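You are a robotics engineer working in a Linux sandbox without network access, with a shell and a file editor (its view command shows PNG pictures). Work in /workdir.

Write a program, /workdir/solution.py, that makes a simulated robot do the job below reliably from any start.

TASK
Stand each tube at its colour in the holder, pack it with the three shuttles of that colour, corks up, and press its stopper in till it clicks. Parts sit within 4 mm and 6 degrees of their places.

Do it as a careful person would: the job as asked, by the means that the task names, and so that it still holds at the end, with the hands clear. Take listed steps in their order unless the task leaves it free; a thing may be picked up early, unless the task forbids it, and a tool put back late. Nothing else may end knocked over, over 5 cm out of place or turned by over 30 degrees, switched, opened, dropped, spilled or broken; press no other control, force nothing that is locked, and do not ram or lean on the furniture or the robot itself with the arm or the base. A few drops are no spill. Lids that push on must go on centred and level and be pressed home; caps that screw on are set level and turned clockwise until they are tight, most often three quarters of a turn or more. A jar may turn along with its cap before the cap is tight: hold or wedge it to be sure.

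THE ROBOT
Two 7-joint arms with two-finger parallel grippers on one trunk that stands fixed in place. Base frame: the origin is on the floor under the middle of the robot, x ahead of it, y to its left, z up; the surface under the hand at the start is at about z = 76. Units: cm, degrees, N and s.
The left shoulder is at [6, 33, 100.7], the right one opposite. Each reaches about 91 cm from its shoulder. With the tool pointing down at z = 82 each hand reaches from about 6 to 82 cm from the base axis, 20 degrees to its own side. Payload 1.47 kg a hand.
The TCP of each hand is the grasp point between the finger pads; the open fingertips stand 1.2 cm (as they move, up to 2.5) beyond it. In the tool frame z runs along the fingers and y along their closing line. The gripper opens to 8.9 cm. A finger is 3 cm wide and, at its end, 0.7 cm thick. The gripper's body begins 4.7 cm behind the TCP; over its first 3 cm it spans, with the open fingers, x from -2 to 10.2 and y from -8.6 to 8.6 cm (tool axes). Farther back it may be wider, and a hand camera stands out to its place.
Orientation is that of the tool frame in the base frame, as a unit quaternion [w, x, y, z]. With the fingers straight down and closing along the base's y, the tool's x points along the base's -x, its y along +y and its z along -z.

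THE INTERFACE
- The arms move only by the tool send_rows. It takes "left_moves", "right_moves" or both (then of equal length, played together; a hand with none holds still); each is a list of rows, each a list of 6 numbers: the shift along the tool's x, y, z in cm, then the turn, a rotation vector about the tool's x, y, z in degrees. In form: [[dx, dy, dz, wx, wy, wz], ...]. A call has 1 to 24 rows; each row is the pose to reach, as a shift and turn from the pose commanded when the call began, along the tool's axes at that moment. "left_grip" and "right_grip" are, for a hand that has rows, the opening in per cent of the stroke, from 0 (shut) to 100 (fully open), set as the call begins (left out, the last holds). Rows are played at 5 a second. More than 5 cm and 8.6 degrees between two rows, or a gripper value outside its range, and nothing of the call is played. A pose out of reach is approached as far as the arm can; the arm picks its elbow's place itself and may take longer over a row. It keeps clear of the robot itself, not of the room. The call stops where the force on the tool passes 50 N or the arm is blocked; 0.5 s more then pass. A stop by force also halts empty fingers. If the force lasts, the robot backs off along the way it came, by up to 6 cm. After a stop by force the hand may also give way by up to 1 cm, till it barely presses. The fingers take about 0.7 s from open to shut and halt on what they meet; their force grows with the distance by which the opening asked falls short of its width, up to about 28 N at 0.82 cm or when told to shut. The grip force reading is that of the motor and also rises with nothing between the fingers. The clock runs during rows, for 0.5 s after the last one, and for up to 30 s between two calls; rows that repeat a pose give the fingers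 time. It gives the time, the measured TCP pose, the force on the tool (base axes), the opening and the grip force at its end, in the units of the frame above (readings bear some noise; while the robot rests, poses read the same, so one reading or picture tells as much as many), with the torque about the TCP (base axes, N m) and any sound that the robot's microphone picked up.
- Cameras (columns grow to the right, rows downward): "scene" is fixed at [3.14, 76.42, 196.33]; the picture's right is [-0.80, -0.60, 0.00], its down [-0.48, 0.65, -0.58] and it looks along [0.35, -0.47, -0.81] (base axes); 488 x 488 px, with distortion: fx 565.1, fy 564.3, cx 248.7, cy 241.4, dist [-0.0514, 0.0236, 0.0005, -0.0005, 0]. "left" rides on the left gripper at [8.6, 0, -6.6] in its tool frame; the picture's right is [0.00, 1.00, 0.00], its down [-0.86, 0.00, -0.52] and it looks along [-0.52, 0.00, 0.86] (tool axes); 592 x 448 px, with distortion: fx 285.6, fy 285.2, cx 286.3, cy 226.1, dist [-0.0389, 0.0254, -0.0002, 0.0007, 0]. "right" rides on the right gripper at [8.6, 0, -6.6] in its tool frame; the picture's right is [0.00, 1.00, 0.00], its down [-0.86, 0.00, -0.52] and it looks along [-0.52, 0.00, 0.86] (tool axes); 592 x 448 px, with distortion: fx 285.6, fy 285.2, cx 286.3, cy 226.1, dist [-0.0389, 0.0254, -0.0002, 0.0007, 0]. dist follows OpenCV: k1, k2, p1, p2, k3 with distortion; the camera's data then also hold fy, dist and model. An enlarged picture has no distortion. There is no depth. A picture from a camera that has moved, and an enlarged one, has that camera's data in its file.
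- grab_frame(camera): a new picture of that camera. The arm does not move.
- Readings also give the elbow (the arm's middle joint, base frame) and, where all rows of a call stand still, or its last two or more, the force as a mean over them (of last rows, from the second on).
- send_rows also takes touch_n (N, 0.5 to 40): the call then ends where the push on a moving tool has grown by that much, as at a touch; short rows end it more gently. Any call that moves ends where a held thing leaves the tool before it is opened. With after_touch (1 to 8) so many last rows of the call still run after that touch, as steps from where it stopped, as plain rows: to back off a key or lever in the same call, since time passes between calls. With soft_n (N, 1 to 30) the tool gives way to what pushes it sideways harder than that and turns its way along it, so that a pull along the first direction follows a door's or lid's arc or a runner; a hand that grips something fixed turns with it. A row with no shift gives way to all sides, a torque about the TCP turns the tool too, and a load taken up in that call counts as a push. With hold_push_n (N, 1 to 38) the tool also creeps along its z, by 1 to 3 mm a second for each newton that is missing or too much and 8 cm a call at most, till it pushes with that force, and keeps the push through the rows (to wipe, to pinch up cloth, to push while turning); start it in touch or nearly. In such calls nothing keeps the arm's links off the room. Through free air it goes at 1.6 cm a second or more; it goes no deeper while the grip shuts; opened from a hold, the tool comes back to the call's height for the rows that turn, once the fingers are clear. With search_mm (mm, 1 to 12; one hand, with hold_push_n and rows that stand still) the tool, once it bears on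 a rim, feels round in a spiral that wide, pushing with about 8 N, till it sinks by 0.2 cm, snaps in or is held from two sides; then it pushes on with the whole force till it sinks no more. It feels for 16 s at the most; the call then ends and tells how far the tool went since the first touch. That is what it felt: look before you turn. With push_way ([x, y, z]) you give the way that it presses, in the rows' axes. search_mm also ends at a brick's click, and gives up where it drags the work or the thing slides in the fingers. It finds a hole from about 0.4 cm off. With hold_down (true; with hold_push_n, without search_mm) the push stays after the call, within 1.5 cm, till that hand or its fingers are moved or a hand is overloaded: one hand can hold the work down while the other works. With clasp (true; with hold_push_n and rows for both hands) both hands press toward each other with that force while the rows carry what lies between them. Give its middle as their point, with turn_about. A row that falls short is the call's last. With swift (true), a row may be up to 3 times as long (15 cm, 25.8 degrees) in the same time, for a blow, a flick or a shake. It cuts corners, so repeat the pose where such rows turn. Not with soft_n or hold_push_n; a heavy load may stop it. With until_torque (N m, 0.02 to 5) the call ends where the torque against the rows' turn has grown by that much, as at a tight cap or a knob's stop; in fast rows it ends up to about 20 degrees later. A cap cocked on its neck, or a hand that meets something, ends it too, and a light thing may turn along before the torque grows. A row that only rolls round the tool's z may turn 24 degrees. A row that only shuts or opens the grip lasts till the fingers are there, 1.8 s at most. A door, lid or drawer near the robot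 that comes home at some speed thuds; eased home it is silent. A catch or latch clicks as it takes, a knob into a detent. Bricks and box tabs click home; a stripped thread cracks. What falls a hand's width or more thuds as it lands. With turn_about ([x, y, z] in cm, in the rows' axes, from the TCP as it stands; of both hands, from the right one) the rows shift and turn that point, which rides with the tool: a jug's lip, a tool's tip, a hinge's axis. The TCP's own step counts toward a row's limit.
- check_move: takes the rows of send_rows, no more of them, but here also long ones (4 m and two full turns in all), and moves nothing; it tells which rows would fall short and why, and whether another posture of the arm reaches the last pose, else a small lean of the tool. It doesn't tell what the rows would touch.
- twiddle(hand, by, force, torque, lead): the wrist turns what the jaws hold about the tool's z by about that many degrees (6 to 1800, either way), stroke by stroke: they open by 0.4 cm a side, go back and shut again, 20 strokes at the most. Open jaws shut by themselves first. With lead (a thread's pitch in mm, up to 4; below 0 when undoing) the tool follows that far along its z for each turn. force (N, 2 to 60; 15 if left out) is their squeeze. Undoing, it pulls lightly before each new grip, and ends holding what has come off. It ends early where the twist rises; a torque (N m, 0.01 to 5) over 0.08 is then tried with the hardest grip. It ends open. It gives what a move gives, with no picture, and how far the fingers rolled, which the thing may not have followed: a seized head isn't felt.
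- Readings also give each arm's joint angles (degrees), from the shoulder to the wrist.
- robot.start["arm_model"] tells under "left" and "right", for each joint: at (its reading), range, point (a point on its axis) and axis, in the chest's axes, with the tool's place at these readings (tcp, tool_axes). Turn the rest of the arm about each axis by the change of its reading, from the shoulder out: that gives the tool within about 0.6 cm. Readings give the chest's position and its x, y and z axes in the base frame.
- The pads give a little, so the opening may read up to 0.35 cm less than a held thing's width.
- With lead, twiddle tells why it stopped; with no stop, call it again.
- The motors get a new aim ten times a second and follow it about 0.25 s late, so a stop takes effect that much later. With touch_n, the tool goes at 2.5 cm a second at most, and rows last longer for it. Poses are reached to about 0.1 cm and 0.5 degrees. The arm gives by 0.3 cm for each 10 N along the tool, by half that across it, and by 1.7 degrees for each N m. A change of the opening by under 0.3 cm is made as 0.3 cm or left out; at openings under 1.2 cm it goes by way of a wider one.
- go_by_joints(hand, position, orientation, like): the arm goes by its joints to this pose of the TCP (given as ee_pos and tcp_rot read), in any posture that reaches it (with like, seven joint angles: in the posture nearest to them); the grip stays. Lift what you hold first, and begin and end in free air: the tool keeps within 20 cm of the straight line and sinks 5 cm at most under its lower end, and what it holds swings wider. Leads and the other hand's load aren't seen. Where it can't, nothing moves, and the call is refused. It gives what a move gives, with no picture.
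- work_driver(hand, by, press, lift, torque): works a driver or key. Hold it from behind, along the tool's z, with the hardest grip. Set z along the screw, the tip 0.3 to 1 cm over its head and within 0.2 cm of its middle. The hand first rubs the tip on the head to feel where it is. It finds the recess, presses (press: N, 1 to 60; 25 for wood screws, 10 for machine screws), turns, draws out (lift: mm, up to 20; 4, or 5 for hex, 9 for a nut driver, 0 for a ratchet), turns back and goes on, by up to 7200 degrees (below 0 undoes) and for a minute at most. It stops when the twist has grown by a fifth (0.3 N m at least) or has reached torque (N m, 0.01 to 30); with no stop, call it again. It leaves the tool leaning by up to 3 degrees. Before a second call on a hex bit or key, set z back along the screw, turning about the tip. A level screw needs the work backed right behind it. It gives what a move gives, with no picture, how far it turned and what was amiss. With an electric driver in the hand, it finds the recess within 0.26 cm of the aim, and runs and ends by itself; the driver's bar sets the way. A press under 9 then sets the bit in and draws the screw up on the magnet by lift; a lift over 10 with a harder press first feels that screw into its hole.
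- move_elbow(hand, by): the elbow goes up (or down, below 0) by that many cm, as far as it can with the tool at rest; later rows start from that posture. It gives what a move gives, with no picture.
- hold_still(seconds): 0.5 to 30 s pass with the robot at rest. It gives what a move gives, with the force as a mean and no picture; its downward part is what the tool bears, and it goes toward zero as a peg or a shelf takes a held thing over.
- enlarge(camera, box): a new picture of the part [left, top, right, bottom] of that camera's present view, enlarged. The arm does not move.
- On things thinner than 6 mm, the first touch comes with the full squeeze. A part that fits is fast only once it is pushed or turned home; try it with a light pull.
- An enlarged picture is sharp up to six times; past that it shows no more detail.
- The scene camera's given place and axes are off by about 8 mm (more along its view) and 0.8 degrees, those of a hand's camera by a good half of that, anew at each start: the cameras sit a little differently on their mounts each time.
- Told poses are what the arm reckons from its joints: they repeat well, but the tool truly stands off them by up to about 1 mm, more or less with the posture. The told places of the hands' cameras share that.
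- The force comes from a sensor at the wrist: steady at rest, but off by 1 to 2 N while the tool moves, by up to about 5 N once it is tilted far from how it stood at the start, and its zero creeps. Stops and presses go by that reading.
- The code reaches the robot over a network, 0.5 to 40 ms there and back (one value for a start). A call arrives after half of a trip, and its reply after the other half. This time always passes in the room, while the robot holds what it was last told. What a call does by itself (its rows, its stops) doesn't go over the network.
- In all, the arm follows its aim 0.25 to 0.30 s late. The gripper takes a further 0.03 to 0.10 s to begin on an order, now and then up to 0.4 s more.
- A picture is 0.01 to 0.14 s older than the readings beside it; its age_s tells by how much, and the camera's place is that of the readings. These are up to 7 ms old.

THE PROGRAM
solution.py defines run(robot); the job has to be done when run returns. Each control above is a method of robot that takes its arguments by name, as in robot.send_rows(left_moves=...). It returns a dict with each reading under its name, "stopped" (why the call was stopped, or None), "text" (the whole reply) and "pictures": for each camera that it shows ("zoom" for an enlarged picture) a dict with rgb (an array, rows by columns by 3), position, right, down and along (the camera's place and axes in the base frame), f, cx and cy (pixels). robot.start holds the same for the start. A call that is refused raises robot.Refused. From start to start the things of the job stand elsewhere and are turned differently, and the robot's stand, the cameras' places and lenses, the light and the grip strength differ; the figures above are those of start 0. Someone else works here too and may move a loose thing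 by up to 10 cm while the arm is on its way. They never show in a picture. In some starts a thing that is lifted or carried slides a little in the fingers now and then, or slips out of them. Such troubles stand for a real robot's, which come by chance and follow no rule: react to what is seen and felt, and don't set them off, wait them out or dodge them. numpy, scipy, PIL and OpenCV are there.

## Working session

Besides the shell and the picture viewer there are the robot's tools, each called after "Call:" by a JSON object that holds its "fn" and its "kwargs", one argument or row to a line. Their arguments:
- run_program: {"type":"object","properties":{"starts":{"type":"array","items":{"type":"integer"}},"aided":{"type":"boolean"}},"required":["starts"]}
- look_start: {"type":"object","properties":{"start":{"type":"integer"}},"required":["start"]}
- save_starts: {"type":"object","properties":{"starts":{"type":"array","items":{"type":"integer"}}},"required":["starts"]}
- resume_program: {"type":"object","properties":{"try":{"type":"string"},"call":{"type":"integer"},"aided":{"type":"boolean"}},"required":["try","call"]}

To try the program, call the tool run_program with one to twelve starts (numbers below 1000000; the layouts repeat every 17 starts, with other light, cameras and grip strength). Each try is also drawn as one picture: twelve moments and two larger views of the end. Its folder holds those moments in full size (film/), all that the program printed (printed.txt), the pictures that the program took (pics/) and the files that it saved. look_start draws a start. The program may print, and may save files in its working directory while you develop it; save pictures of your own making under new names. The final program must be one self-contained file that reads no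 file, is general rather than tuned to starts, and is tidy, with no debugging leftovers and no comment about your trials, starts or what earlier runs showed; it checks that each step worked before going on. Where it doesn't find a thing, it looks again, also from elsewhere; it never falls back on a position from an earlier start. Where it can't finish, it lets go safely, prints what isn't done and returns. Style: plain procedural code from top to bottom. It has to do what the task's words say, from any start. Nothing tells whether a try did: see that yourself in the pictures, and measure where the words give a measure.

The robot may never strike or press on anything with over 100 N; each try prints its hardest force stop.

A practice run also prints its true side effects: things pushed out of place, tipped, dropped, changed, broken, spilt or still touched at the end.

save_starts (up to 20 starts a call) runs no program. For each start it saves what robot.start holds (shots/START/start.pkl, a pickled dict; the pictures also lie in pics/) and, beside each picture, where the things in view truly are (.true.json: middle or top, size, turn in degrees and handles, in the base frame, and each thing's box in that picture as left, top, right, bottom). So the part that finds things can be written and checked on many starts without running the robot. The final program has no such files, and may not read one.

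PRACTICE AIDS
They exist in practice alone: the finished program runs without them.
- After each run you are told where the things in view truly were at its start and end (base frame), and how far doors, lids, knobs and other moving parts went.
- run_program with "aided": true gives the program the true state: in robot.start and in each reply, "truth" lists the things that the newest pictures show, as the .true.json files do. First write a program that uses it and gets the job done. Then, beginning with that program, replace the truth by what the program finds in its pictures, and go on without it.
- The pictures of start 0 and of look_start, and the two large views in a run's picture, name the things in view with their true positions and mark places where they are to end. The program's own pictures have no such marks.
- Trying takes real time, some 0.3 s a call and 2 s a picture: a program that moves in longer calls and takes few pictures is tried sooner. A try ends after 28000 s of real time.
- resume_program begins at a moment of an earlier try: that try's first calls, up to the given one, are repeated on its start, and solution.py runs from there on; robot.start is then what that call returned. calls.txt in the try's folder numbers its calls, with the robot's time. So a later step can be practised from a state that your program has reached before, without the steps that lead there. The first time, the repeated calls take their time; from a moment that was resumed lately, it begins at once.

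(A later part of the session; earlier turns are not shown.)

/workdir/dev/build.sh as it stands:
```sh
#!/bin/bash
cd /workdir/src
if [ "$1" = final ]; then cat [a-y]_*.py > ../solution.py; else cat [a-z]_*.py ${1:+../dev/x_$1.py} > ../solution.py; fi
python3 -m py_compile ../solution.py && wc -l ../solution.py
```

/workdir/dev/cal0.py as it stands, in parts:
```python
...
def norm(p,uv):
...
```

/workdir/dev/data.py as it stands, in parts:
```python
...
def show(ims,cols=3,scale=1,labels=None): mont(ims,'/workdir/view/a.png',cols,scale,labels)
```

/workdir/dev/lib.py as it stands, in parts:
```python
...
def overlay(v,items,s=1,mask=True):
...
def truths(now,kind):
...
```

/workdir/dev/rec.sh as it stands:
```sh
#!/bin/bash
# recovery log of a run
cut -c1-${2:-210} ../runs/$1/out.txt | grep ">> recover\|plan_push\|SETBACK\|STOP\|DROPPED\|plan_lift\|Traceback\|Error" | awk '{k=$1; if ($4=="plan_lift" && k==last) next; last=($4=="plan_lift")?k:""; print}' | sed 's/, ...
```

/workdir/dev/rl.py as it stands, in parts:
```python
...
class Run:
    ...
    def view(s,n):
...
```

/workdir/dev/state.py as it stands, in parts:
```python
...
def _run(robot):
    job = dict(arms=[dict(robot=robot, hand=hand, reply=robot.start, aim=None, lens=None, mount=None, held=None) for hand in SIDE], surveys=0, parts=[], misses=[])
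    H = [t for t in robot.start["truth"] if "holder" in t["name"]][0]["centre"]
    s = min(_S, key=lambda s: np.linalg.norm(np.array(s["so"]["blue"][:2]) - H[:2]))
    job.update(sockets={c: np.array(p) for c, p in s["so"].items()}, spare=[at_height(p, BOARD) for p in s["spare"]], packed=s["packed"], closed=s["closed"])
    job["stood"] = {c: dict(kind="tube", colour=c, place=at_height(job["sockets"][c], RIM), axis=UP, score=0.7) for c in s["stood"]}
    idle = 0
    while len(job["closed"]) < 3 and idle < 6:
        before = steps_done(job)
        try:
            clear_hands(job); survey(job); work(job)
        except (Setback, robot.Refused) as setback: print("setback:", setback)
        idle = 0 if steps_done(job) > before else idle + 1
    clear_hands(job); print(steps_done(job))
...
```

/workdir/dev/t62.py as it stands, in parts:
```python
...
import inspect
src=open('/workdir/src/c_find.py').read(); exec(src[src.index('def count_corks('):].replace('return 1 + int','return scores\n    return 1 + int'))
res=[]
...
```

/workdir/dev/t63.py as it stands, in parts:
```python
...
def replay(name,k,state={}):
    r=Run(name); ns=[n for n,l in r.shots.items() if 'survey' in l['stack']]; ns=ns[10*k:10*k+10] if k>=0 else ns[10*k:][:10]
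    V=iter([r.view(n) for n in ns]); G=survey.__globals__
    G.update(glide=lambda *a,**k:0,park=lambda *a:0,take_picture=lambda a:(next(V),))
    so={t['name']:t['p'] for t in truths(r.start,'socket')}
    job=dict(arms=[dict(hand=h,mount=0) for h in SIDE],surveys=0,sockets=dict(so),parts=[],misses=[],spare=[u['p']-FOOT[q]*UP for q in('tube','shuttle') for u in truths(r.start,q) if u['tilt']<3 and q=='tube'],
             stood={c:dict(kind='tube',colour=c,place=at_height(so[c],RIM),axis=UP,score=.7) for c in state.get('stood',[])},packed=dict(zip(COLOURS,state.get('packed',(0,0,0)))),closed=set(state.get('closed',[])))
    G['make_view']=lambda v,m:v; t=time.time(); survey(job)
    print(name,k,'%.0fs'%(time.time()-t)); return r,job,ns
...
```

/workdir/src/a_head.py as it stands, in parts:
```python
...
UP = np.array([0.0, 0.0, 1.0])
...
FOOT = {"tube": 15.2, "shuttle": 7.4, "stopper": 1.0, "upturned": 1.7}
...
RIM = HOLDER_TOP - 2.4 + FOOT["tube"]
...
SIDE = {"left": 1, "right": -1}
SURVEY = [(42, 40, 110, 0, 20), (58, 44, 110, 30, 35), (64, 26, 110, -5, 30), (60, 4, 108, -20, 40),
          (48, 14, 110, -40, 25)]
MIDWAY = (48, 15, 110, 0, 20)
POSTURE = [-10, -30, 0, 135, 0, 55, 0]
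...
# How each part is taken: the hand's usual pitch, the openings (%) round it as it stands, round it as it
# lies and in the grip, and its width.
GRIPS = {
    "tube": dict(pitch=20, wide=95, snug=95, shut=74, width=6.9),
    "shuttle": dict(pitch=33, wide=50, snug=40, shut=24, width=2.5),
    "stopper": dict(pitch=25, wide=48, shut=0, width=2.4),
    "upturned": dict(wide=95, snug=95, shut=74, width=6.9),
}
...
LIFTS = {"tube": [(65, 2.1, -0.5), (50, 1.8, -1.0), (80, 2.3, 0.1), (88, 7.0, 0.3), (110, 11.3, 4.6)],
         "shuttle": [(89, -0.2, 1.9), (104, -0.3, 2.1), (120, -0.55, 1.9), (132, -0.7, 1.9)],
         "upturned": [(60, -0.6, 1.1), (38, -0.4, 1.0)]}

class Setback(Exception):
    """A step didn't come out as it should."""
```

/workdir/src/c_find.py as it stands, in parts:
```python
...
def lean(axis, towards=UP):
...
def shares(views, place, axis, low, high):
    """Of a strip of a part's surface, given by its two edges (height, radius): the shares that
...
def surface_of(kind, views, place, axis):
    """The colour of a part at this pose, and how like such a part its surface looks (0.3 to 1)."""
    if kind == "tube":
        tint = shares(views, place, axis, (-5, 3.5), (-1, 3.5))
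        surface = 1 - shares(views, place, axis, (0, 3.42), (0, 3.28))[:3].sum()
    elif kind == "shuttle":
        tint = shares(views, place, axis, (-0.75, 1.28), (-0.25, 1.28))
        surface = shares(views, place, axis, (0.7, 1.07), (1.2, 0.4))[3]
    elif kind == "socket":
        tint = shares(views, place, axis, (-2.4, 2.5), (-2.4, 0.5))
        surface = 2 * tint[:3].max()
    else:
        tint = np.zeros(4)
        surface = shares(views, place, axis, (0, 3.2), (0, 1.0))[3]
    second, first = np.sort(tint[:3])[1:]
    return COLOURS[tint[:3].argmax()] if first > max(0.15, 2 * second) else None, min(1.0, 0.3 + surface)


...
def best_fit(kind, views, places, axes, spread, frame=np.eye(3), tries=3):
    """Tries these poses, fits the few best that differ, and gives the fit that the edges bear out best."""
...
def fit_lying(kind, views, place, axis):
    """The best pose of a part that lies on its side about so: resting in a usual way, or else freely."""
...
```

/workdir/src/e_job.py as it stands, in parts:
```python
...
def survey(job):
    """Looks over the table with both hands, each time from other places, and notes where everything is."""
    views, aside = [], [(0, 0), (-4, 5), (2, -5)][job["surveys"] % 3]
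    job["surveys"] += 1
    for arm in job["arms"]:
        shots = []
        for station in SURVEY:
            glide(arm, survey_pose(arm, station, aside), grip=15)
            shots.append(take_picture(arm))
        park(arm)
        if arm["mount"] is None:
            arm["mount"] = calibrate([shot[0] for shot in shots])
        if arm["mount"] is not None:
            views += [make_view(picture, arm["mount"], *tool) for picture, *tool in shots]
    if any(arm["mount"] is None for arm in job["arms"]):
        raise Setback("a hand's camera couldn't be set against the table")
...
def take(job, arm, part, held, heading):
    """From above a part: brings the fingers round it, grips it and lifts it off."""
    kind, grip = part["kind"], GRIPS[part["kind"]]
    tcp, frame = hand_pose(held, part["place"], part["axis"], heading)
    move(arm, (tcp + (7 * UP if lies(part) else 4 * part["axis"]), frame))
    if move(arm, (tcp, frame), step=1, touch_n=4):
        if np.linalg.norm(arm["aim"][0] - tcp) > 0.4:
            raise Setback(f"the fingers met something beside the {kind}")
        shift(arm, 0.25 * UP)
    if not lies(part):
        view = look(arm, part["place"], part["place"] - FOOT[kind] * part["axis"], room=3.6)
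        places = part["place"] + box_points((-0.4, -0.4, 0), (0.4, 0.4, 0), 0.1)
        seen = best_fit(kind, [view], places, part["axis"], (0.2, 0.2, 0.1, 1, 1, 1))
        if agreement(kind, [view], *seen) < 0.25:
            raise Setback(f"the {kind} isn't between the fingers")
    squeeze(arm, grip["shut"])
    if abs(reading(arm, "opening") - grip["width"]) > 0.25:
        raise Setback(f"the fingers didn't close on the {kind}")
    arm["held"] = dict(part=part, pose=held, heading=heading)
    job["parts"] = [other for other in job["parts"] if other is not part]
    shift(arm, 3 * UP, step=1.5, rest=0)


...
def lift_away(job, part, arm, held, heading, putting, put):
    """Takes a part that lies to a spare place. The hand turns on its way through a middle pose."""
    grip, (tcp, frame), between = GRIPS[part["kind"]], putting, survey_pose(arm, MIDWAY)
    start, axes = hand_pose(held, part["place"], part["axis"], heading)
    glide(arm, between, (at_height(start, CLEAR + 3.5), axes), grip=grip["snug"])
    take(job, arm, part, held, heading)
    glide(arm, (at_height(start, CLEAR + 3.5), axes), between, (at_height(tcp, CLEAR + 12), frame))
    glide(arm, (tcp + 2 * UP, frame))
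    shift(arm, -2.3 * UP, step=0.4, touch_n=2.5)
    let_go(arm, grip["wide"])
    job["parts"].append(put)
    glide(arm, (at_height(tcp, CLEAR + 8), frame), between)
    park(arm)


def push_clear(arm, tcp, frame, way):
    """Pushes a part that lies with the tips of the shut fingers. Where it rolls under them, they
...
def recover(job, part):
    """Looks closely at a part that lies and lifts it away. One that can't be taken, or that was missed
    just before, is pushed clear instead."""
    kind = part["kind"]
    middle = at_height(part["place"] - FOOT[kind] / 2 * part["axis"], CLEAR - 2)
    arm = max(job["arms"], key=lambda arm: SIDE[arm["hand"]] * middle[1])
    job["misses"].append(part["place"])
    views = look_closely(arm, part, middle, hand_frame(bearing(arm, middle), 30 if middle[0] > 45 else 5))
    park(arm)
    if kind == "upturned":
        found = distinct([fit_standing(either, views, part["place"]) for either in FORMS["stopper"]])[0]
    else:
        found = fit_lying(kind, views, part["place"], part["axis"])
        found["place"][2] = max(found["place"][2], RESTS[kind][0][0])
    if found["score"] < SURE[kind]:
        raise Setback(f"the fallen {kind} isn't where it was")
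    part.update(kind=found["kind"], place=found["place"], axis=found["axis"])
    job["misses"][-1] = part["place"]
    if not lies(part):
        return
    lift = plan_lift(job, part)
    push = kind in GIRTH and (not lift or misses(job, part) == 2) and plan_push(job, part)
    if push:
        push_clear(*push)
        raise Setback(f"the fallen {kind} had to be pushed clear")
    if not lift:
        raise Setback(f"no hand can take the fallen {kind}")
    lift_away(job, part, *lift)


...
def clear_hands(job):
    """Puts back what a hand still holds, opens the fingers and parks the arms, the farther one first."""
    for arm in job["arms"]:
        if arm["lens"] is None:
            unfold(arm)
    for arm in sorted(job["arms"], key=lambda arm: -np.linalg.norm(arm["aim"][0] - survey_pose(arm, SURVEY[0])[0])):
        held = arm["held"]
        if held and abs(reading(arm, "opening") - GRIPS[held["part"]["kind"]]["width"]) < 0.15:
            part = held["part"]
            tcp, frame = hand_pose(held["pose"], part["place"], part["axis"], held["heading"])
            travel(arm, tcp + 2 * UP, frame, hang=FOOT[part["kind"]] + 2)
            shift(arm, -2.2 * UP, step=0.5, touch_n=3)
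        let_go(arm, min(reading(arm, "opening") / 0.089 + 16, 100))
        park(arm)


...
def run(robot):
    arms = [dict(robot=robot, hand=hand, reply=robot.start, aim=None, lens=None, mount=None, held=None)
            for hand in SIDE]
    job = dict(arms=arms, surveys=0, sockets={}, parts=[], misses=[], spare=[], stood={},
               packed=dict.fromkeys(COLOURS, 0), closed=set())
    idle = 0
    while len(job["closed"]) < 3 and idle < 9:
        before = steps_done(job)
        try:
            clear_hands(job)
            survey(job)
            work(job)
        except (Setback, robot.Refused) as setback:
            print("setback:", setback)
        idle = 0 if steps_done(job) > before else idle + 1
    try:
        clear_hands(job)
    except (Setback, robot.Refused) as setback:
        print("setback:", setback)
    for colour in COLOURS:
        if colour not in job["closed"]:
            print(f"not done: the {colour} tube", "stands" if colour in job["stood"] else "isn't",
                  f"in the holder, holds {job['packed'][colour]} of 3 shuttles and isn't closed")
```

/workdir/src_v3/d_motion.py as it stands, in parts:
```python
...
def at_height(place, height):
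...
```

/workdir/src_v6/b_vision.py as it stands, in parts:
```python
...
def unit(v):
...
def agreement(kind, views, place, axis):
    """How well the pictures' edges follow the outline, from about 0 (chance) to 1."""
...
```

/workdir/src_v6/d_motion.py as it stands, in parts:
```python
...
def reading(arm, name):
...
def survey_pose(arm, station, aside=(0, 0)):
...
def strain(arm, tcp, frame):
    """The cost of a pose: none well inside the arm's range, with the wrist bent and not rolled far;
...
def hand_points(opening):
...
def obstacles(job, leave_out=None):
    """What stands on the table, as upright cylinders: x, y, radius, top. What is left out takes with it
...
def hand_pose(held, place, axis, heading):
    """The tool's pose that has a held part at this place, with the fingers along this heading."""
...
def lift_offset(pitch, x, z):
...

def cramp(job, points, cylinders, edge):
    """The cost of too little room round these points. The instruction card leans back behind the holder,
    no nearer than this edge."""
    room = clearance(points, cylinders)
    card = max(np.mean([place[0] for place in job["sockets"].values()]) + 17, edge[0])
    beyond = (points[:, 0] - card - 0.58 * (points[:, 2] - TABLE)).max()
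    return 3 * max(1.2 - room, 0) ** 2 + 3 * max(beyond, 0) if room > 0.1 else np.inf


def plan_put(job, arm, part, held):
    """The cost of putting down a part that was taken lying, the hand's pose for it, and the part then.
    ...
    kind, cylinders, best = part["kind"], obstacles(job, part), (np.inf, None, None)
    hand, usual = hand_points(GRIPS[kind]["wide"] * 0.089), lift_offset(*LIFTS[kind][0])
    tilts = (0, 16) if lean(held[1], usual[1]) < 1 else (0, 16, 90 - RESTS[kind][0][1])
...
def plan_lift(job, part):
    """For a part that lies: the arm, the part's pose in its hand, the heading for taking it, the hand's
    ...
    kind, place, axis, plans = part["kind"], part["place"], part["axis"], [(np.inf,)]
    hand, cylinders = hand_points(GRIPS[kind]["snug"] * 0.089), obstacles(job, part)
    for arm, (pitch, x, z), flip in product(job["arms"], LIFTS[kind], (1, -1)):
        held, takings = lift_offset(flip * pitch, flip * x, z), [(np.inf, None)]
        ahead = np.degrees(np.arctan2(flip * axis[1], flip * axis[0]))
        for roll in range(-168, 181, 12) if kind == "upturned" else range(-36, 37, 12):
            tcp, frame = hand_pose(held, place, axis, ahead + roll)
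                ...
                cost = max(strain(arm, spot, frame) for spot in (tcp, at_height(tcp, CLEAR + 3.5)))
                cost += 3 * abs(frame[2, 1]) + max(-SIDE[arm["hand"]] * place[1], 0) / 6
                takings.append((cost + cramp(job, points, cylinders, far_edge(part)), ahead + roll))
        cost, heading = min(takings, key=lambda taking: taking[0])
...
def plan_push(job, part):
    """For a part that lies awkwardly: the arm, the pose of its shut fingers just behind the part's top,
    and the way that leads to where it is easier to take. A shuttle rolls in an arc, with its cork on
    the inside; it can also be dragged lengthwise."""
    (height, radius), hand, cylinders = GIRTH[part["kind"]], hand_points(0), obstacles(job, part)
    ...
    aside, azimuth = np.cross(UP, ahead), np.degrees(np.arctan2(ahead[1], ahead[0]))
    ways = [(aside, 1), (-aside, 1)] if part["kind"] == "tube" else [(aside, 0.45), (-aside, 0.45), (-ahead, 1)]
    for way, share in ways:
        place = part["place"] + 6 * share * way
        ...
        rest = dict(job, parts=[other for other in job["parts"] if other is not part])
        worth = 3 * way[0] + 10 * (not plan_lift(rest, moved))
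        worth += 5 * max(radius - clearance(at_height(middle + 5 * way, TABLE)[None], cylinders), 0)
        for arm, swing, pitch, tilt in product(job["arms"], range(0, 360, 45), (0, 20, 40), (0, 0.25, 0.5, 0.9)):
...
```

View /workdir/view/a.png

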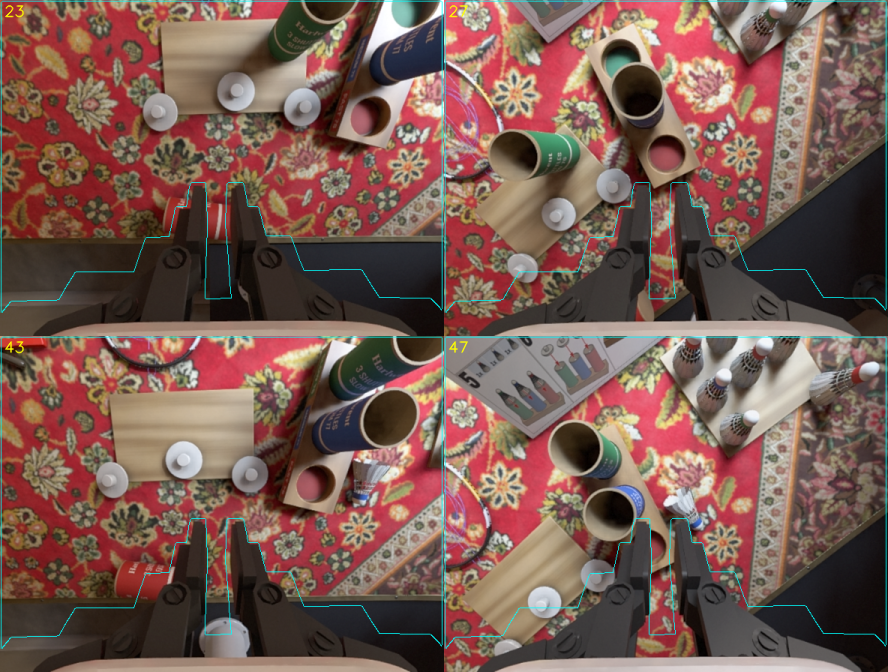

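```bash
cd /workdir; python3 - <<'E'
p='src/a_head.py'; s=open(p).read()
s=s.replace('''MIDWAY = (48''','''FRONT = [(38, 22, 108, -15, 0), (38, 48, 108, 20, 0)]
MIDWAY = (48''')
open(p,'w').write(s)
p='src/e_job.py'; s=open(p).read()
s=s.replace('''    """Looks over the table with both hands, each time from other places, and notes where everything is."""
''','''    """Looks over the table with both hands and notes where everything is. Each later survey is made from
    other places, and takes in the table's front edge, where a fallen part may roll to."""
''')
s=s.replace("        for station in SURVEY:\n","        for station in SURVEY + FRONT * (job[\"surveys\"] > 1):\n")
s=s.replace('''        push_clear(*push)
''','''        job["pushes"].append((part["place"], push[-1]))
        push_clear(*push)
''')
s=s.replace("misses=[], spare=[], stood={},\n","misses=[], pushes=[], spare=[], stood={},\n")
open(p,'w').write(s)
p='src/d_motion.py'; s=open(p).read()
s=s.replace('''    ways = [(aside, 1), (-aside, 1)] if part["kind"] == "tube" else [(aside, 0.45), (-aside, 0.45), (-ahead, 1)]
''','''    ways = [(side * aside, 1 if part["kind"] == "tube" else 0.45) for side in (1, -1)]
    ways += [(-ahead, 1)] * int(part["kind"] == "shuttle" and part["axis"][2] < 0.1)
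''')
s=s.replace('''        worth = 3 * way[0] + 10 * (not plan_lift(rest, moved))
''','''        tried = sum(np.linalg.norm(part["place"] - spot) < 1 and way @ went > 0.9 for spot, went in job["pushes"])
        worth = 3 * way[0] + 10 * (not plan_lift(rest, moved)) + 20 * tried
''')
s=s.replace('''    the inside; it can also be dragged lengthwise."""''','''    the inside; with its cork low it can also be dragged lengthwise."""''')
open(p,'w').write(s)
s=open('dev/state.py').read().replace("parts=[], misses=[])","parts=[], misses=[], pushes=[])"); open('dev/state.py','w').write(s)
s=open('dev/t63.py').read().replace("misses=[],","misses=[],pushes=[],"); open('dev/t63.py','w').write(s)
E
cd dev; cat > t64.py <<'E'
from rl import *
arms=[dict(hand=h) for h in SIDE]
for st in FRONT:
    print([round(strain(arms[0],*survey_pose(arms[0],st,a)),1) for a in[(0,0),(-4,5),(2,-5)]])
def mk(r,stood):
    so={t['name']:t['p'] for t in truths(r.start,'socket')}
    parts=[dict(kind='tube',colour=c,place=at_height(so[c],RIM),axis=UP,score=.7) for c in stood]
    spare=[u['p']-FOOT[q]*UP for q in('tube','shuttle') for u in truths(r.start,q) if u['tilt']<3]
    return dict(arms=arms,sockets=so,parts=parts,misses=[],pushes=[],spare=spare[:5])
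r=Run('033_start204'); job=mk(r,['blue','green'])
for x in(25,29,33):
  for y in (47,33,20,5):
    row=[]
    for sg in(1,-1):
        ax=np.array([0,sg,0.]); part=dict(kind='tube',colour='red',place=np.array([x,y,79.5])+7.6*ax,axis=ax); job['parts']=job['parts'][:2]+[part]
        L=plan_lift(job,part); row.append((L[0]['hand'],L[1][0].tolist(),round(L[2])) if L else ('push',(plan_push(job,part) or [0])[-1]))
    print(x,y,row)
r=Run('033_start200'); job=mk(r,['red','green']); part=dict(kind='shuttle',colour='green',place=np.array([54.1,4.79,80.88]),axis=unit(np.array([-.075,.957,.28]))); job['parts'].append(part)
for i in range(2):
    p=plan_push(job,part); print(p[0]['hand'],p[1],p[2][:,2],p[3]) if p else print(p); job['pushes'].append((part['place'],p[-1]))
E
timeout 550 python3 t64.py
```

```text
[0.0, 0.0, 0.0]
[np.float64(1.2), np.float64(1.6), np.float64(0.8)]
25 47 [('left', [2.1, 0.0, -0.5], 90), ('left', [-2.3, 0.0, 0.1], 66)]
25 33 [('left', [1.8, 0.0, -1.0], 90), ('left', [1.8, 0.0, -1.0], -90)]
25 20 [('left', [-2.3, 0.0, 0.1], -66), ('left', [1.8, 0.0, -1.0], -90)]
25 5 [('left', [-2.1, 0.0, -0.5], -66), ('right', [-2.1, 0.0, -0.5], 78)]
29 47 [('left', [2.1, 0.0, -0.5], 90), ('left', [-2.1, 0.0, -0.5], 66)]
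29 33 [('left', [1.8, 0.0, -1.0], 90), ('left', [1.8, 0.0, -1.0], -90)]
29 20 [('left', [-2.1, 0.0, -0.5], -66), ('left', [1.8, 0.0, -1.0], -90)]
29 5 [('left', [-2.1, 0.0, -0.5], -78), ('right', [-2.1, 0.0, -0.5], 78)]
33 47 [('left', [2.1, 0.0, -0.5], 90), ('left', [-2.1, 0.0, -0.5], 66)]
33 33 [('left', [2.1, 0.0, -0.5], 90), ('left', [1.8, 0.0, -1.0], -90)]
33 20 [('left', [-2.1, 0.0, -0.5], -66), ('left', [1.8, 0.0, -1.0], -78)]
33 5 [('left', [2.1, 0.0, -0.5], 90), ('right', [-2.1, 0.0, -0.5], 78)]
left [50.14 -1.3  82.93] [ 0.  0. -1.] [ 1.    0.08 -0.  ]
left [58.33 -0.66 83.22] [ 0.24  0.02 -0.97] [-1.   -0.08  0.  ]
```

```bash
cd /workdir; sed -i 's/(38, 48, 108, 20, 0)\]/(38, 42, 108, 10, 0)]/' src/a_head.py; cat > dev/x_tubes.py <<'E'

def pack_shuttle(job, shuttle, colour):
    if len(job["stood"]) == 3 or job["surveys"] > 4: raise RuntimeError("tubes done %d" % len(job["stood"]))
    raise Setback("fake skip")
E
cd dev; ./build.sh tubes
```

```text
1463 ../solution.py
```

Call:
{"fn": "resume_program", "kwargs": {
  "try": "033_start204",
  "call": 89,
  "aided": true
}}

```text
start 204: the program ran to its end; ended at 634 s after 350 calls; force stops 0; side effects: none; picture: runs/034_start204/film.png
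truly, at the start (base frame, cm): tube holder middle [54.4, 13.9, 77.8], turned 166.0 degrees; short green tube middle [58.8, 31.8, 84.4], turned -88.0 degrees; green-band shuttle middle [51.8, -11.7, 81.1], turned 86.0 degrees; green-band shuttle middle [58.6, -27.8, 81.1], turned 86.0 degrees; green-band shuttle middle [66.9, -20.5, 81.1], turned 86.0 degrees; short blue tube middle [58.1, 54.5, 84.4], turned 178.0 degrees; blue-band shuttle middle [51.3, -19.5, 81.1], turned 86.0 degrees; blue-band shuttle middle [59.6, -12.2, 81.1], turned 86.0 degrees; blue-band shuttle middle [66.6, -30.1, 81.1], turned 99.0 degrees; short red tube middle [58.5, 41.3, 84.4], turned -88.0 degrees; red-band shuttle middle [46.0, -30.1, 80.8], turned 112.0 degrees; red-band shuttle middle [59.1, -20.0, 81.1], turned 86.0 degrees; red-band shuttle middle [67.4, -12.7, 81.1], turned 86.0 degrees; white tube stopper middle [46.1, 55.5, 77.9], turned 176.0 degrees; white tube stopper middle [49.8, 41.0, 78.0], turned 92.0 degrees; white tube stopper middle [47.0, 28.3, 78.0], turned -107.0 degrees
truly, at the end (base frame, cm): tube holder middle [54.4, 13.9, 77.8], turned 166.0 degrees; short green tube middle [63.7, 11.7, 84.8], turned -107.0 degrees; green-band shuttle middle [51.8, -11.7, 81.1], turned 86.0 degrees; green-band shuttle middle [58.6, -27.8, 81.1], turned 86.0 degrees; green-band shuttle middle [66.9, -20.5, 81.1], turned 86.0 degrees; short blue tube middle [54.5, 14.0, 84.8], turned 134.0 degrees; blue-band shuttle middle [51.3, -19.5, 81.1], turned 86.0 degrees; blue-band shuttle middle [59.6, -12.2, 81.1], turned 86.0 degrees; blue-band shuttle middle [66.6, -30.1, 81.1], turned 99.0 degrees; short red tube middle [45.2, 16.2, 84.8], turned -159.0 degrees; red-band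 shuttle middle [46.0, -30.1, 80.8], turned 112.0 degrees; red-band shuttle middle [59.1, -20.0, 81.1], turned 86.0 degrees; red-band shuttle middle [67.4, -12.7, 81.1], turned 86.0 degrees; white tube stopper middle [46.1, 55.5, 77.9], turned 176.0 degrees; white tube stopper middle [49.8, 41.0, 78.0], turned 92.0 degrees; white tube stopper middle [47.0, 28.3, 78.0], turned -107.0 degrees
                                     ^^^^^^^^^^^^^^^^^^^^^^^^^^^^^^^^^^^^^^^^^^^^^^^^^^^^^^^
RuntimeError: tubes done 2

[]
```

```bash
cd /workdir/dev; ./rec.sh 034_start204 130; grep -c world ../runs/034_start204/out.txt; grep world ../runs/034_start204/out.txt | cut -c1-40; sed -i 's/job\["surveys"\] > 4/job["surveys"] > 1/' x_tubes.py; ./build.sh tubes
```

```text
[75 t256 p19] SETBACK fake skip
[126 t304 p33] >> recover <tube red [26.51 54.51 79.98] lean 82.0 s0.61>
[136 t345 p35] plan_lift -> [left, [ 1.8  0.  -1. ] p50.0 r0.0, 81.01, [[61.51 33.47 90.56]
[195 t428 p42] SETBACK fake skip
[247 t477 p56] SETBACK fake skip
[298 t555 p70] SETBACK fake skip
[350 t634 p84] Traceback (most recent call last):
    if len(job["stood"]) == 3 or job["surveys"] > 4: raise RuntimeError("tubes done %d" % len(job["stood"]))
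RuntimeError: tubes done 2
5
[46 t188 p12] world 117.2s {'red': array
[126 t304 p33] world 119.2s {'red': arra
[247 t477 p56] world 161.1s {'red': arra
[298 t555 p70] world 155.4s {'red': arra
[350 t634 p84] world 117.4s {'red': arra
1463 ../solution.py
```

Call:
{"fn": "resume_program", "kwargs": {
  "try": "033_start200",
  "call": 61,
  "aided": true
}}

```text
start 200: the program ran to its end; ended at 291 s after 132 calls; force stops 0; side effects: none; picture: runs/035_start200/film.png
truly, at the start (base frame, cm): tube holder middle [58.4, 12.9, 77.8], turned -153.0 degrees; short green tube middle [64.7, 38.5, 84.4], turned -86.0 degrees; green-band shuttle middle [55.7, -7.7, 81.1], turned 91.0 degrees; green-band shuttle middle [63.9, -23.1, 81.1], turned 91.0 degrees; green-band shuttle middle [71.5, -15.1, 81.1], turned 91.0 degrees; short blue tube middle [63.6, 57.4, 84.4], turned -86.0 degrees; blue-band shuttle middle [53.4, -16.1, 81.1], turned 12.0 degrees; blue-band shuttle middle [63.5, -7.5, 81.1], turned 91.0 degrees; blue-band shuttle middle [73.2, -23.8, 81.1], turned -171.0 degrees; short red tube middle [64.2, 48.0, 84.4], turned -86.0 degrees; red-band shuttle middle [55.1, -27.0, 81.1], turned -164.0 degrees; red-band shuttle middle [63.7, -15.3, 81.1], turned 91.0 degrees; red-band shuttle middle [71.3, -7.3, 81.1], turned 91.0 degrees; white tube stopper middle [54.9, 56.9, 78.0], turned 94.0 degrees; white tube stopper middle [50.7, 47.0, 77.9], turned -60.0 degrees; white tube stopper middle [55.0, 35.3, 78.0], turned -81.0 degrees
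truly, at the end (base frame, cm): tube holder middle [58.4, 12.9, 77.8], turned -153.0 degrees; short green tube middle [66.9, 17.3, 84.8], turned -106.0 degrees; green-band shuttle middle [55.7, -7.7, 81.1], turned 91.0 degrees; green-band shuttle middle [63.9, -23.1, 81.1], turned 91.0 degrees; green-band shuttle middle [71.5, -15.1, 81.1], turned 91.0 degrees; short blue tube middle [58.5, 12.9, 84.8], turned -177.0 degrees; blue-band shuttle middle [53.4, -16.1, 81.1], turned 12.0 degrees; blue-band shuttle middle [63.5, -7.5, 81.1], turned 91.0 degrees; blue-band shuttle middle [73.2, -23.8, 81.1], turned -171.0 degrees; short red tube middle [50.0, 8.5, 84.8], turned -153.0 degrees; red-band shuttle middle [55.1, -27.0, 81.1], turned -164.0 degrees; red-band shuttle middle [63.7, -15.3, 81.1], turned 91.0 degrees; red-band shuttle middle [71.3, -7.3, 81.1], turned 91.0 degrees; white tube stopper middle [54.9, 56.9, 78.0], turned 94.0 degrees; white tube stopper middle [50.7, 47.0, 77.9], turned -60.0 degrees; white tube stopper middle [55.0, 35.3, 78.0], turned -81.0 degrees
                                     ^^^^^^^^^^^^^^^^^^^^^^^^^^^^^^^^^^^^^^^^^^^^^^^^^^^^^^^
RuntimeError: tubes done 3

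[]
```

```bash
cd /workdir/dev; awk -F'[][ ]' '$2<=352' ../runs/033_start200/out.txt | grep ">> pack_shuttle\|DROPPED" | awk '{print $1,$NF}' | tr '\n' ' '; python3 state.py 033_start200; grep -o "'packed.*'closed': [^,]*," x_state.py
```

```text
[61 110.4] [154 red [189 green [227 red [264 green [302 red [337 green [352 105.3] 1475 ../solution.py
033_start200 1212 1894.5 s send_rows {'red': 3, 'green': 2, 'blue': 0} ['red', 'green'] {'red'}
'packed': {'red': 3, 'green': 2, 'blue': 0}, 'stood': ['red', 'green'], 'closed': {'red'},
```

```bash
cd /workdir/dev; sed -i "s/'closed': {'red'}/'closed': set()/" x_state.py; cat >> x_state.py <<'E'
_pack = pack_shuttle
def pack_shuttle(job, shuttle, colour):
    raise RuntimeError("stood up")
def stand_tube(job, tube, colour):
    job["parts"] = [p for p in job["parts"] if p is not tube]
_lacking = lacking
def lacking(job, kind, colour): return _lacking(job, kind, colour) * (colour != "blue") * (kind != "stopper")
E
./build.sh state
```

```text
1482 ../solution.py
```

Call:
{"fn": "resume_program", "kwargs": {
  "try": "033_start200",
  "call": 352,
  "aided": true
}}

```text
start 200: the program ran to its end; ended at 1149 s after 429 calls; force stops 0; side effects: none; picture: runs/036_start200/film.png
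truly, at the start (base frame, cm): tube holder middle [58.4, 12.9, 77.8], turned -153.0 degrees; short green tube middle [64.7, 38.5, 84.4], turned -86.0 degrees; green-band shuttle middle [55.7, -7.7, 81.1], turned 91.0 degrees; green-band shuttle middle [63.9, -23.1, 81.1], turned 91.0 degrees; green-band shuttle middle [71.5, -15.1, 81.1], turned 91.0 degrees; short blue tube middle [63.6, 57.4, 84.4], turned -86.0 degrees; blue-band shuttle middle [53.4, -16.1, 81.1], turned 12.0 degrees; blue-band shuttle middle [63.5, -7.5, 81.1], turned 91.0 degrees; blue-band shuttle middle [73.2, -23.8, 81.1], turned -171.0 degrees; short red tube middle [64.2, 48.0, 84.4], turned -86.0 degrees; red-band shuttle middle [55.1, -27.0, 81.1], turned -164.0 degrees; red-band shuttle middle [63.7, -15.3, 81.1], turned 91.0 degrees; red-band shuttle middle [71.3, -7.3, 81.1], turned 91.0 degrees; white tube stopper middle [54.9, 56.9, 78.0], turned 94.0 degrees; white tube stopper middle [50.7, 47.0, 77.9], turned -60.0 degrees; white tube stopper middle [55.0, 35.3, 78.0], turned -81.0 degrees
truly, at the end (base frame, cm): tube holder middle [58.4, 12.9, 77.8], turned -153.0 degrees; short green tube middle [66.9, 17.2, 84.8], turned -107.0 degrees; green-band shuttle middle [66.9, 17.3, 81.9], turned 126.0 degrees; green-band shuttle middle [66.9, 17.3, 84.4], turned 142.0 degrees; green-band shuttle middle [60.0, 2.9, 77.9], turned 66.0 degrees; short blue tube middle [54.2, 35.0, 86.9], turned -153.0 degrees; blue-band shuttle middle [53.4, -16.1, 81.1], turned 12.0 degrees; blue-band shuttle middle [63.5, -7.5, 81.1], turned 91.0 degrees; blue-band shuttle middle [73.2, -23.8, 81.1], turned -171.0 degrees; short red tube middle [50.0, 8.4, 84.8], turned -153.0 degrees; white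 tube stopper middle [54.9, 56.9, 78.0], turned 94.0 degrees; white tube stopper middle [50.7, 47.0, 77.9], turned -60.0 degrees; white tube stopper middle [55.0, 35.3, 78.0], turned -81.0 degrees; tube board middle [59.9, 47.7, 76.4], turned -86.0 degrees
7
['the fallen shuttle had to be', "the fallen shuttle isn't whe", "the fallen shuttle isn't whe", "the fallen shuttle isn't whe"]
```

```bash
cd /workdir/dev; ./rec.sh 036_start200 150; python3 - <<'E'
from rl import *
r=Run('036_start200'); ns=[n for n,l in r.shots.items() if 'look_closely' in l['stack']]
print(ns); ims=[];lab=[]
for n in ns[2:6]:
    im=overlay(r.view(n),[]); k=450/max(im.shape); ims.append(cv2.resize(im,None,fx=k,fy=k,interpolation=cv2.INTER_AREA)); lab.append(f"{n} {r.shots[n]['cam']}")
print([t for t in r.shots[ns[3]]['now']['truth'] if 'green-band' in t['name'] and t['centre'][2]<80])
show(ims,2,1,lab)
E
```

```text
[46 t558 p12] >> recover <shuttle green [54.14  4.81 80.88] lean 73.7 s0.55>
[60 t604 p14] plan_lift -> []
[60 t604 p14] plan_push -> [left, [50.07 -1.35 82.93], M, [ 1.    0.08 -0.  ]]
[88 t656 p14] SETBACK the fallen shuttle had to be pushed clear
[139 t705 p28] >> recover <shuttle green [58.78  5.53 77.33] lean 103.4 s0.45>
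[153 t753 p30] SETBACK the fallen shuttle isn't where it was
[272 t897 p60] >> recover <shuttle green [58.83  5.5  77.26] lean 103.7 s0.42>
[285 t945 p62] SETBACK the fallen shuttle isn't where it was
[343 t1000 p76] >> recover <shuttle green [58.82  5.47 77.35] lean 104.6 s0.45>
[357 t1049 p78] SETBACK the fallen shuttle isn't where it was
[13, 14, 29, 30, 61, 62, 77, 78]
[{'name': 'green-band shuttle', 'centre': [60.0, 2.9, 77.9], 'size': [6.2, 5.9, 8.7], 'yaw': 66.0, 'tilt': 103, 'foot_top_z': [73.3, 82.5]}]
```

View /workdir/view/a.png

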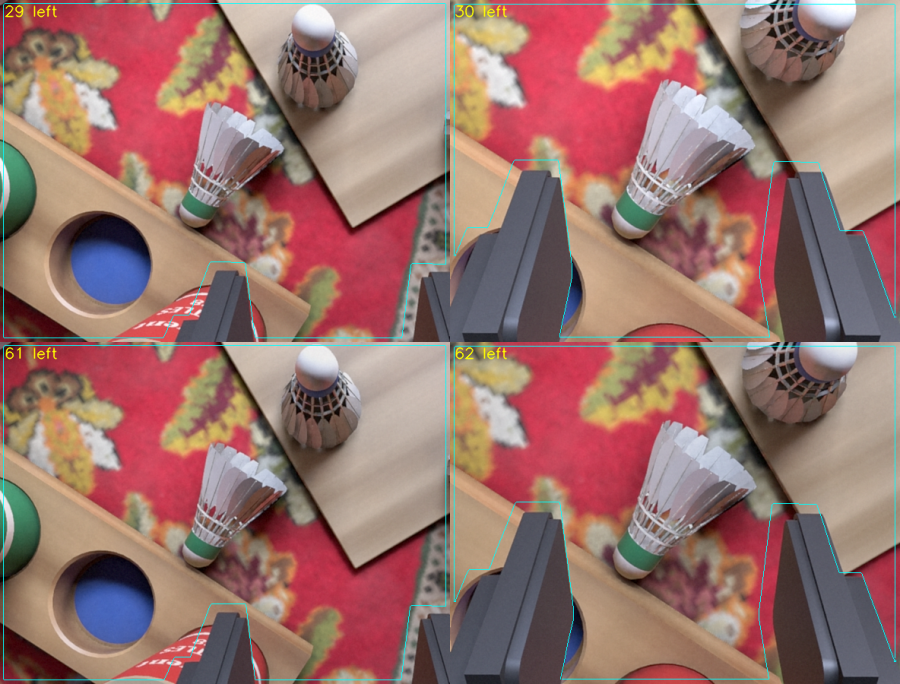

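```bash
cd /workdir/dev; cat > t65.py <<'E'
from rl import *
r=Run('036_start200'); ims=[]
t=np.array([60.0,2.9,77.9]); pl=np.array([58.78,5.53,77.33]); ax=unit(pl-t)
for ns in((29,30),(61,62)):
    vs=[r.view(n) for n in ns]; f=fit_lying('shuttle',vs,pl,ax)
    print(f['place'],f['axis'],f['colour'],f['score'],agreement('shuttle',vs,f['place'],f['axis']),surface_of('shuttle',vs,f['place'],f['axis']),[round(agreement(k,vs,f['place'],f['axis']),2) for k in('cork','skirt')])
for v in vs:
    im=overlay(v,[('shuttle',f['place'],f['axis'])]); k=450/max(im.shape); ims.append(cv2.resize(im,None,fx=k,fy=k,interpolation=cv2.INTER_AREA))
show(ims,2,1,['',''])
E
python3 t65.py
```

```text
[58.72  5.4  77.27] [-0.43  0.87 -0.23] green 0.22617832882778763 0.5116326798755783 ('green', np.float64(0.4420717005074636)) [0.46, 0.5]
[58.72  5.41 77.27] [-0.43  0.87 -0.23] green 0.25192882332413646 0.517775335369947 ('green', np.float64(0.48656010843802555)) [0.48, 0.5]
```

View /workdir/view/a.png

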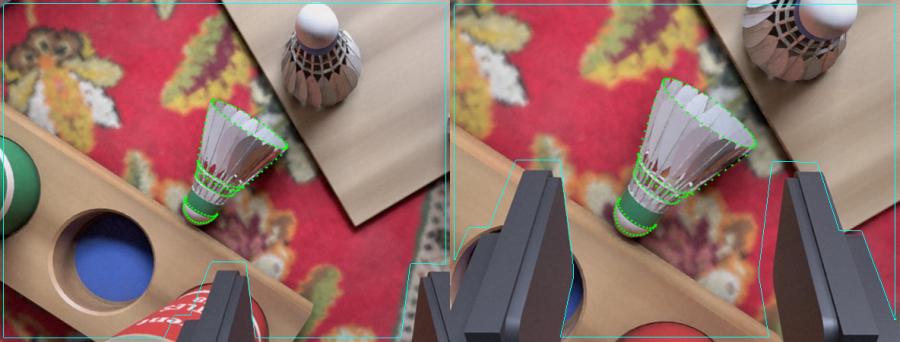

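```bash
cd /workdir/dev; cat > t66.py <<'E'
from rl import *
import re
for d in sorted(glob.glob('/workdir/runs/02[0-9]_*')+glob.glob('/workdir/runs/03[0-6]_*')):
    try: txt=open(d+'/out.txt').read()
    except: continue
    R=re.findall(r"p(\d+)\] >> recover <shuttle (\w+) \[([^\]]*)\] lean (\S+)",txt)
    if not R: continue
    r=Run(os.path.basename(d)); row=[]; seen=[]
    for n,c,p,ln in R:
        n=int(n); p=np.array(p.split(),float)
        if n+2 not in r.shots or any(np.linalg.norm(p-q)<1 for q in seen): continue
        seen.append(p); vs=[r.view(n+1),r.view(n+2)]; s=np.cos(np.radians(float(ln)))
        t=np.radians(np.arange(0,360,4)); A=np.c_[np.cos(t)*(1-s*s)**.5,np.sin(t)*(1-s*s)**.5,0*t+s]
        pl,ax=best_fit('shuttle',vs,p,A,(.3,.3,.3,3,3,3),tries=2)
        row.append('a%.2f dome%.2f skirt%.2f'%(agreement('shuttle',vs,pl,ax),shares(vs,pl,ax,(0.7,1.07),(1.2,0.4))[3],shares(vs,pl,ax,(-6.5,2.9),(-4,2.2))[3]))
    print(d[-12:],*row,sep=' | ')
E
timeout 400 python3 t66.py
```

```text
029_start170 | a0.43 dome0.94 skirt0.98 | a0.33 dome0.52 skirt0.96
030_start170 | a0.51 dome1.00 skirt1.00 | a0.47 dome1.00 skirt0.99 | a0.45 dome1.00 skirt0.99
031_start170 | a0.49 dome1.00 skirt1.00 | a0.46 dome1.00 skirt0.99
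032_start186 | a0.50 dome0.90 skirt0.94 | a0.36 dome0.73 skirt0.92
032_start192 | a0.41 dome0.46 skirt0.97
033_start200 | a0.48 dome0.79 skirt0.89
033_start201 | a0.31 dome1.00 skirt1.00 | a0.36 dome0.63 skirt0.90 | a0.47 dome1.00 skirt1.00
033_start202 | a0.48 dome1.00 skirt1.00 | a0.46 dome0.69 skirt0.84 | a0.38 dome1.00 skirt1.00 | a0.42 dome1.00 skirt0.98
033_start203 | a0.50 dome0.71 skirt0.94 | a0.21 dome1.00 skirt1.00 | a0.53 dome1.00 skirt1.00
033_start204 | a0.51 dome0.86 skirt0.95 | a0.43 dome0.45 skirt0.97
033_start205 | a0.47 dome1.00 skirt0.98 | a0.51 dome0.71 skirt0.68 | a0.18 dome1.00 skirt1.00
033_start206 | a0.44 dome1.00 skirt0.99 | a0.48 dome1.00 skirt0.92 | a0.07 dome0.05 skirt0.96
036_start200 | a0.49 dome0.81 skirt0.92 | a0.53 dome0.09 skirt0.85
```

```bash
cd /workdir; python3 - <<'E'
p='src/c_find.py'; s=open(p).read()
s=s.replace('''        surface = shares(views, place, axis, (0.7, 1.07), (1.2, 0.4))[3]
''','''        surface = shares(views, place, axis, (0.7, 1.07), (1.2, 0.4))[3]
        if lean(axis) > 45:
            surface = (surface + shares(views, place, axis, (-6.5, 2.9), (-4, 2.2))[3]) / 2
''')
open(p,'w').write(s)
E
cd dev; python3 - <<'E'
s=open('t64.py').read()
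s=s[:s.index("r=Run('033_start204')")]+'''
r=Run('033_start200'); job=mk(r,['red','green']); part=dict(kind='shuttle',colour='green',place=np.array([58.72,5.4,77.27]),axis=unit(np.array([-.43,.87,-.23]))); job['parts'].append(part)
job['parts']+=[dict(kind='shuttle',colour='blue',place=np.array(p),axis=UP) for p in([63.5,-7.5,84.2],[53.4,-16.1,84.2])]
print(plan_lift(job,part))
for i in range(3):
    p=plan_push(job,part); print(p[0]['hand'],p[1],p[2][:,2],p[3]) if p else print(p); job['pushes'].append((part['place'],p[-1]))
'''
open('t67.py','w').write(s)
E
python3 t67.py | tail -4; python3 t65.py
```

```text
()
left [74.82  6.85 82.77] [ 0.6   0.3  -0.74] [-0.9  -0.44  0.  ]
left [57.33 -1.8  82.75] [ 0.31  0.15 -0.94] [ 0.9   0.44 -0.  ]
left [59.31  4.21 82.53] [ 0.05 -0.09 -0.99] [ 0.44 -0.9   0.  ]
[58.72  5.4  77.27] [-0.43  0.87 -0.23] green 0.40651201520048397 0.5116326798755783 ('green', np.float64(0.7945387993967505)) [0.46, 0.5]
[58.72  5.41 77.27] [-0.43  0.87 -0.23] green 0.4230181277270183 0.517775335369947 ('green', np.float64(0.8169916541597615)) [0.48, 0.5]
```

```bash
cd /workdir; rm -rf src_v7; cp -r src src_v7; python3 - <<'E'
p='src/a_head.py'; s=open(p).read()
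s=s.replace('''# lies and in the grip, and its width.
''','''# lies and in the grip, and its width. A fallen shuttle whose cork can't be reached is taken by its skirt.
''')
s=s.replace('''    "stopper": dict(pitch=25''','''    "skirt": dict(wide=80, snug=74, shut=48, width=4.9),
    "stopper": dict(pitch=25''')
s=s.replace('''(120, -0.55, 1.9), (132, -0.7, 1.9)],
''','''(120, -0.55, 1.9), (132, -0.7, 1.9),
                     (76, 3.6, 0.05), (91, 3.6, 1.4), (104, 3.6, 2.55)],
''')
open(p,'w').write(s)
p='src/d_motion.py'; s=open(p).read()
s=s.replace('''def cramp(job''','''def grip_on(kind, held):
    return GRIPS["skirt" if kind == "shuttle" and held[0] @ held[1] > 2 else kind]


def cramp(job''')
s=s.replace('''    hand, usual = hand_points(GRIPS[kind]["wide"] * 0.089), lift_offset''','''    hand, usual = hand_points(grip_on(kind, held)["wide"] * 0.089), lift_offset''')
s=s.replace('''    hand, cylinders = hand_points(GRIPS[kind]["snug"] * 0.089), obstacles(job, part)
    for arm, (pitch, x, z), flip in product(job["arms"], LIFTS[kind], (1, -1)):
        held, takings = lift_offset(flip * pitch, flip * x, z), [(np.inf, None)]
        ahead = np.degrees(np.arctan2(flip * axis[1], flip * axis[0]))
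''','''    cylinders = obstacles(job, part)
    for arm, (pitch, x, z), flip in product(job["arms"], LIFTS[kind], (1, -1)):
        held, takings = lift_offset(flip * pitch, flip * x, z), [(np.inf, None)]
        grip, ahead = grip_on(kind, held), np.degrees(np.arctan2(flip * axis[1], flip * axis[0]))
        hand = hand_points(grip["snug"] * 0.089)
''')
s=s.replace('''                cost += 3 * abs(frame[2, 1]) + max(-SIDE[arm["hand"]] * place[1], 0) / 6
''','''                cost += 3 * abs(frame[2, 1]) + max(-SIDE[arm["hand"]] * place[1], 0) / 6 + 8 * (grip != GRIPS[kind])
''')
open(p,'w').write(s)
p='src/e_job.py'; s=open(p).read()
s=s.replace('''    kind, grip = part["kind"], GRIPS[part["kind"]]
    tcp, frame = hand_pose(held''','''    kind, grip = part["kind"], grip_on(part["kind"], held)
    tcp, frame = hand_pose(held''')
s=s.replace('''    arm["held"] = dict(part=part, pose=held, heading=heading)''','''    arm["held"] = dict(part=part, pose=held, heading=heading, width=reading(arm, "opening"))''')
s=s.replace('''grip, (tcp, frame), between = GRIPS[part["kind"]], putting''','''grip, (tcp, frame), between = grip_on(part["kind"], held), putting''')
s=s.replace('''abs(reading(arm, "opening") - GRIPS[held["part"]["kind"]]["width"]) < 0.15''','''abs(reading(arm, "opening") - held["width"]) < 0.15''')
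open(p,'w').write(s)
E
cd dev; python3 - <<'E'
s=open('t67.py').read()
s=s[:s.index("print(plan_lift")]+'''
def rep():
    t=time.time(); L=plan_lift(job,part); print((L[0]['hand'],L[1],L[2],L[3][0],L[3][1][:,2],L[4]['axis']) if L else None,'%.0fs'%(time.time()-t))
rep(); part.update(place=np.array([54.1,4.79,80.88]),axis=unit(np.array([-.075,.957,.28]))); rep()
part.update(place=np.array([48,-24,77.27]),axis=unit(np.array([-.43,.87,-.23]))); rep()
'''
open('t67.py','w').write(s)
E
python3 t67.py | tail -3;  ./build.sh state
```

```text
('left', (array([-3.6,  0. ,  1.4]), array([-1.  ,  0.  ,  0.02])), np.float64(-51.698982804181114), array([64.74, 38.1 , 80.22]), array([-0.02,  0.22, -0.97]), array([ 0.09, -0.97, -0.24])) 1s
('right', (array([-3.6 ,  0.  ,  2.55]), array([-0.97,  0.  ,  0.24])), np.float64(-73.51889425189113), array([ 63.9 , -23.09,  80.55]), array([ 0., -0., -1.]), array([ 0.16, -0.96, -0.24])) 1s
('right', (array([-0.2,  0. ,  1.9]), array([ 1.  ,  0.  , -0.02])), np.float64(116.30101719581889), array([ 63.95, -23.38,  85.3 ]), array([ 0.16, -0.94, -0.29]), array([0., 0., 1.])) 1s
1491 ../solution.py
```

Call:
{"fn": "resume_program", "kwargs": {
  "try": "033_start200",
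  "call": 352,
  "aided": true
}}

```text
start 200: the program ran to its end; ended at 716 s after 135 calls; force stops 0; side effects: none; picture: runs/037_start200/film.png
truly, at the start (base frame, cm): tube holder middle [58.4, 12.9, 77.8], turned -153.0 degrees; short green tube middle [64.7, 38.5, 84.4], turned -86.0 degrees; green-band shuttle middle [55.7, -7.7, 81.1], turned 91.0 degrees; green-band shuttle middle [63.9, -23.1, 81.1], turned 91.0 degrees; green-band shuttle middle [71.5, -15.1, 81.1], turned 91.0 degrees; short blue tube middle [63.6, 57.4, 84.4], turned -86.0 degrees; blue-band shuttle middle [53.4, -16.1, 81.1], turned 12.0 degrees; blue-band shuttle middle [63.5, -7.5, 81.1], turned 91.0 degrees; blue-band shuttle middle [73.2, -23.8, 81.1], turned -171.0 degrees; short red tube middle [64.2, 48.0, 84.4], turned -86.0 degrees; red-band shuttle middle [55.1, -27.0, 81.1], turned -164.0 degrees; red-band shuttle middle [63.7, -15.3, 81.1], turned 91.0 degrees; red-band shuttle middle [71.3, -7.3, 81.1], turned 91.0 degrees; white tube stopper middle [54.9, 56.9, 78.0], turned 94.0 degrees; white tube stopper middle [50.7, 47.0, 77.9], turned -60.0 degrees; white tube stopper middle [55.0, 35.3, 78.0], turned -81.0 degrees
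truly, at the end (base frame, cm): tube holder middle [58.4, 12.9, 77.8], turned -153.0 degrees; short green tube middle [66.9, 17.2, 84.8], turned -107.0 degrees; green-band shuttle middle [66.9, 17.3, 84.4], turned 142.0 degrees; green-band shuttle middle [63.7, -23.0, 81.1], turned -27.0 degrees; short blue tube middle [54.2, 35.0, 86.9], turned -153.0 degrees; blue-band shuttle middle [53.4, -16.1, 81.1], turned 12.0 degrees; blue-band shuttle middle [63.5, -7.5, 81.1], turned 91.0 degrees; blue-band shuttle middle [73.2, -23.8, 81.1], turned -171.0 degrees; short red tube middle [50.0, 8.4, 84.8], turned -153.0 degrees; red-band shuttle middle [50.1, 8.4, 81.9], turned -102.0 degrees; red-band shuttle middle [50.0, 8.4, 84.4], turned 150.0 degrees; red-band shuttle middle [50.0, 8.5, 86.9], turned 121.0 degrees; white tube stopper middle [54.9, 56.9, 78.0], turned 94.0 degrees; white tube stopper middle [50.7, 47.0, 77.9], turned -60.0 degrees; white tube stopper middle [55.0, 35.3, 78.0], turned -81.0 degrees; tube board middle [59.9, 47.7, 76.4], turned -86.0 degrees
^^^^^^^^^^^^
  File "solution.py", line 1487, in pack_shuttle
    raise RuntimeError("stood up")
RuntimeError: stood up

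[]
```

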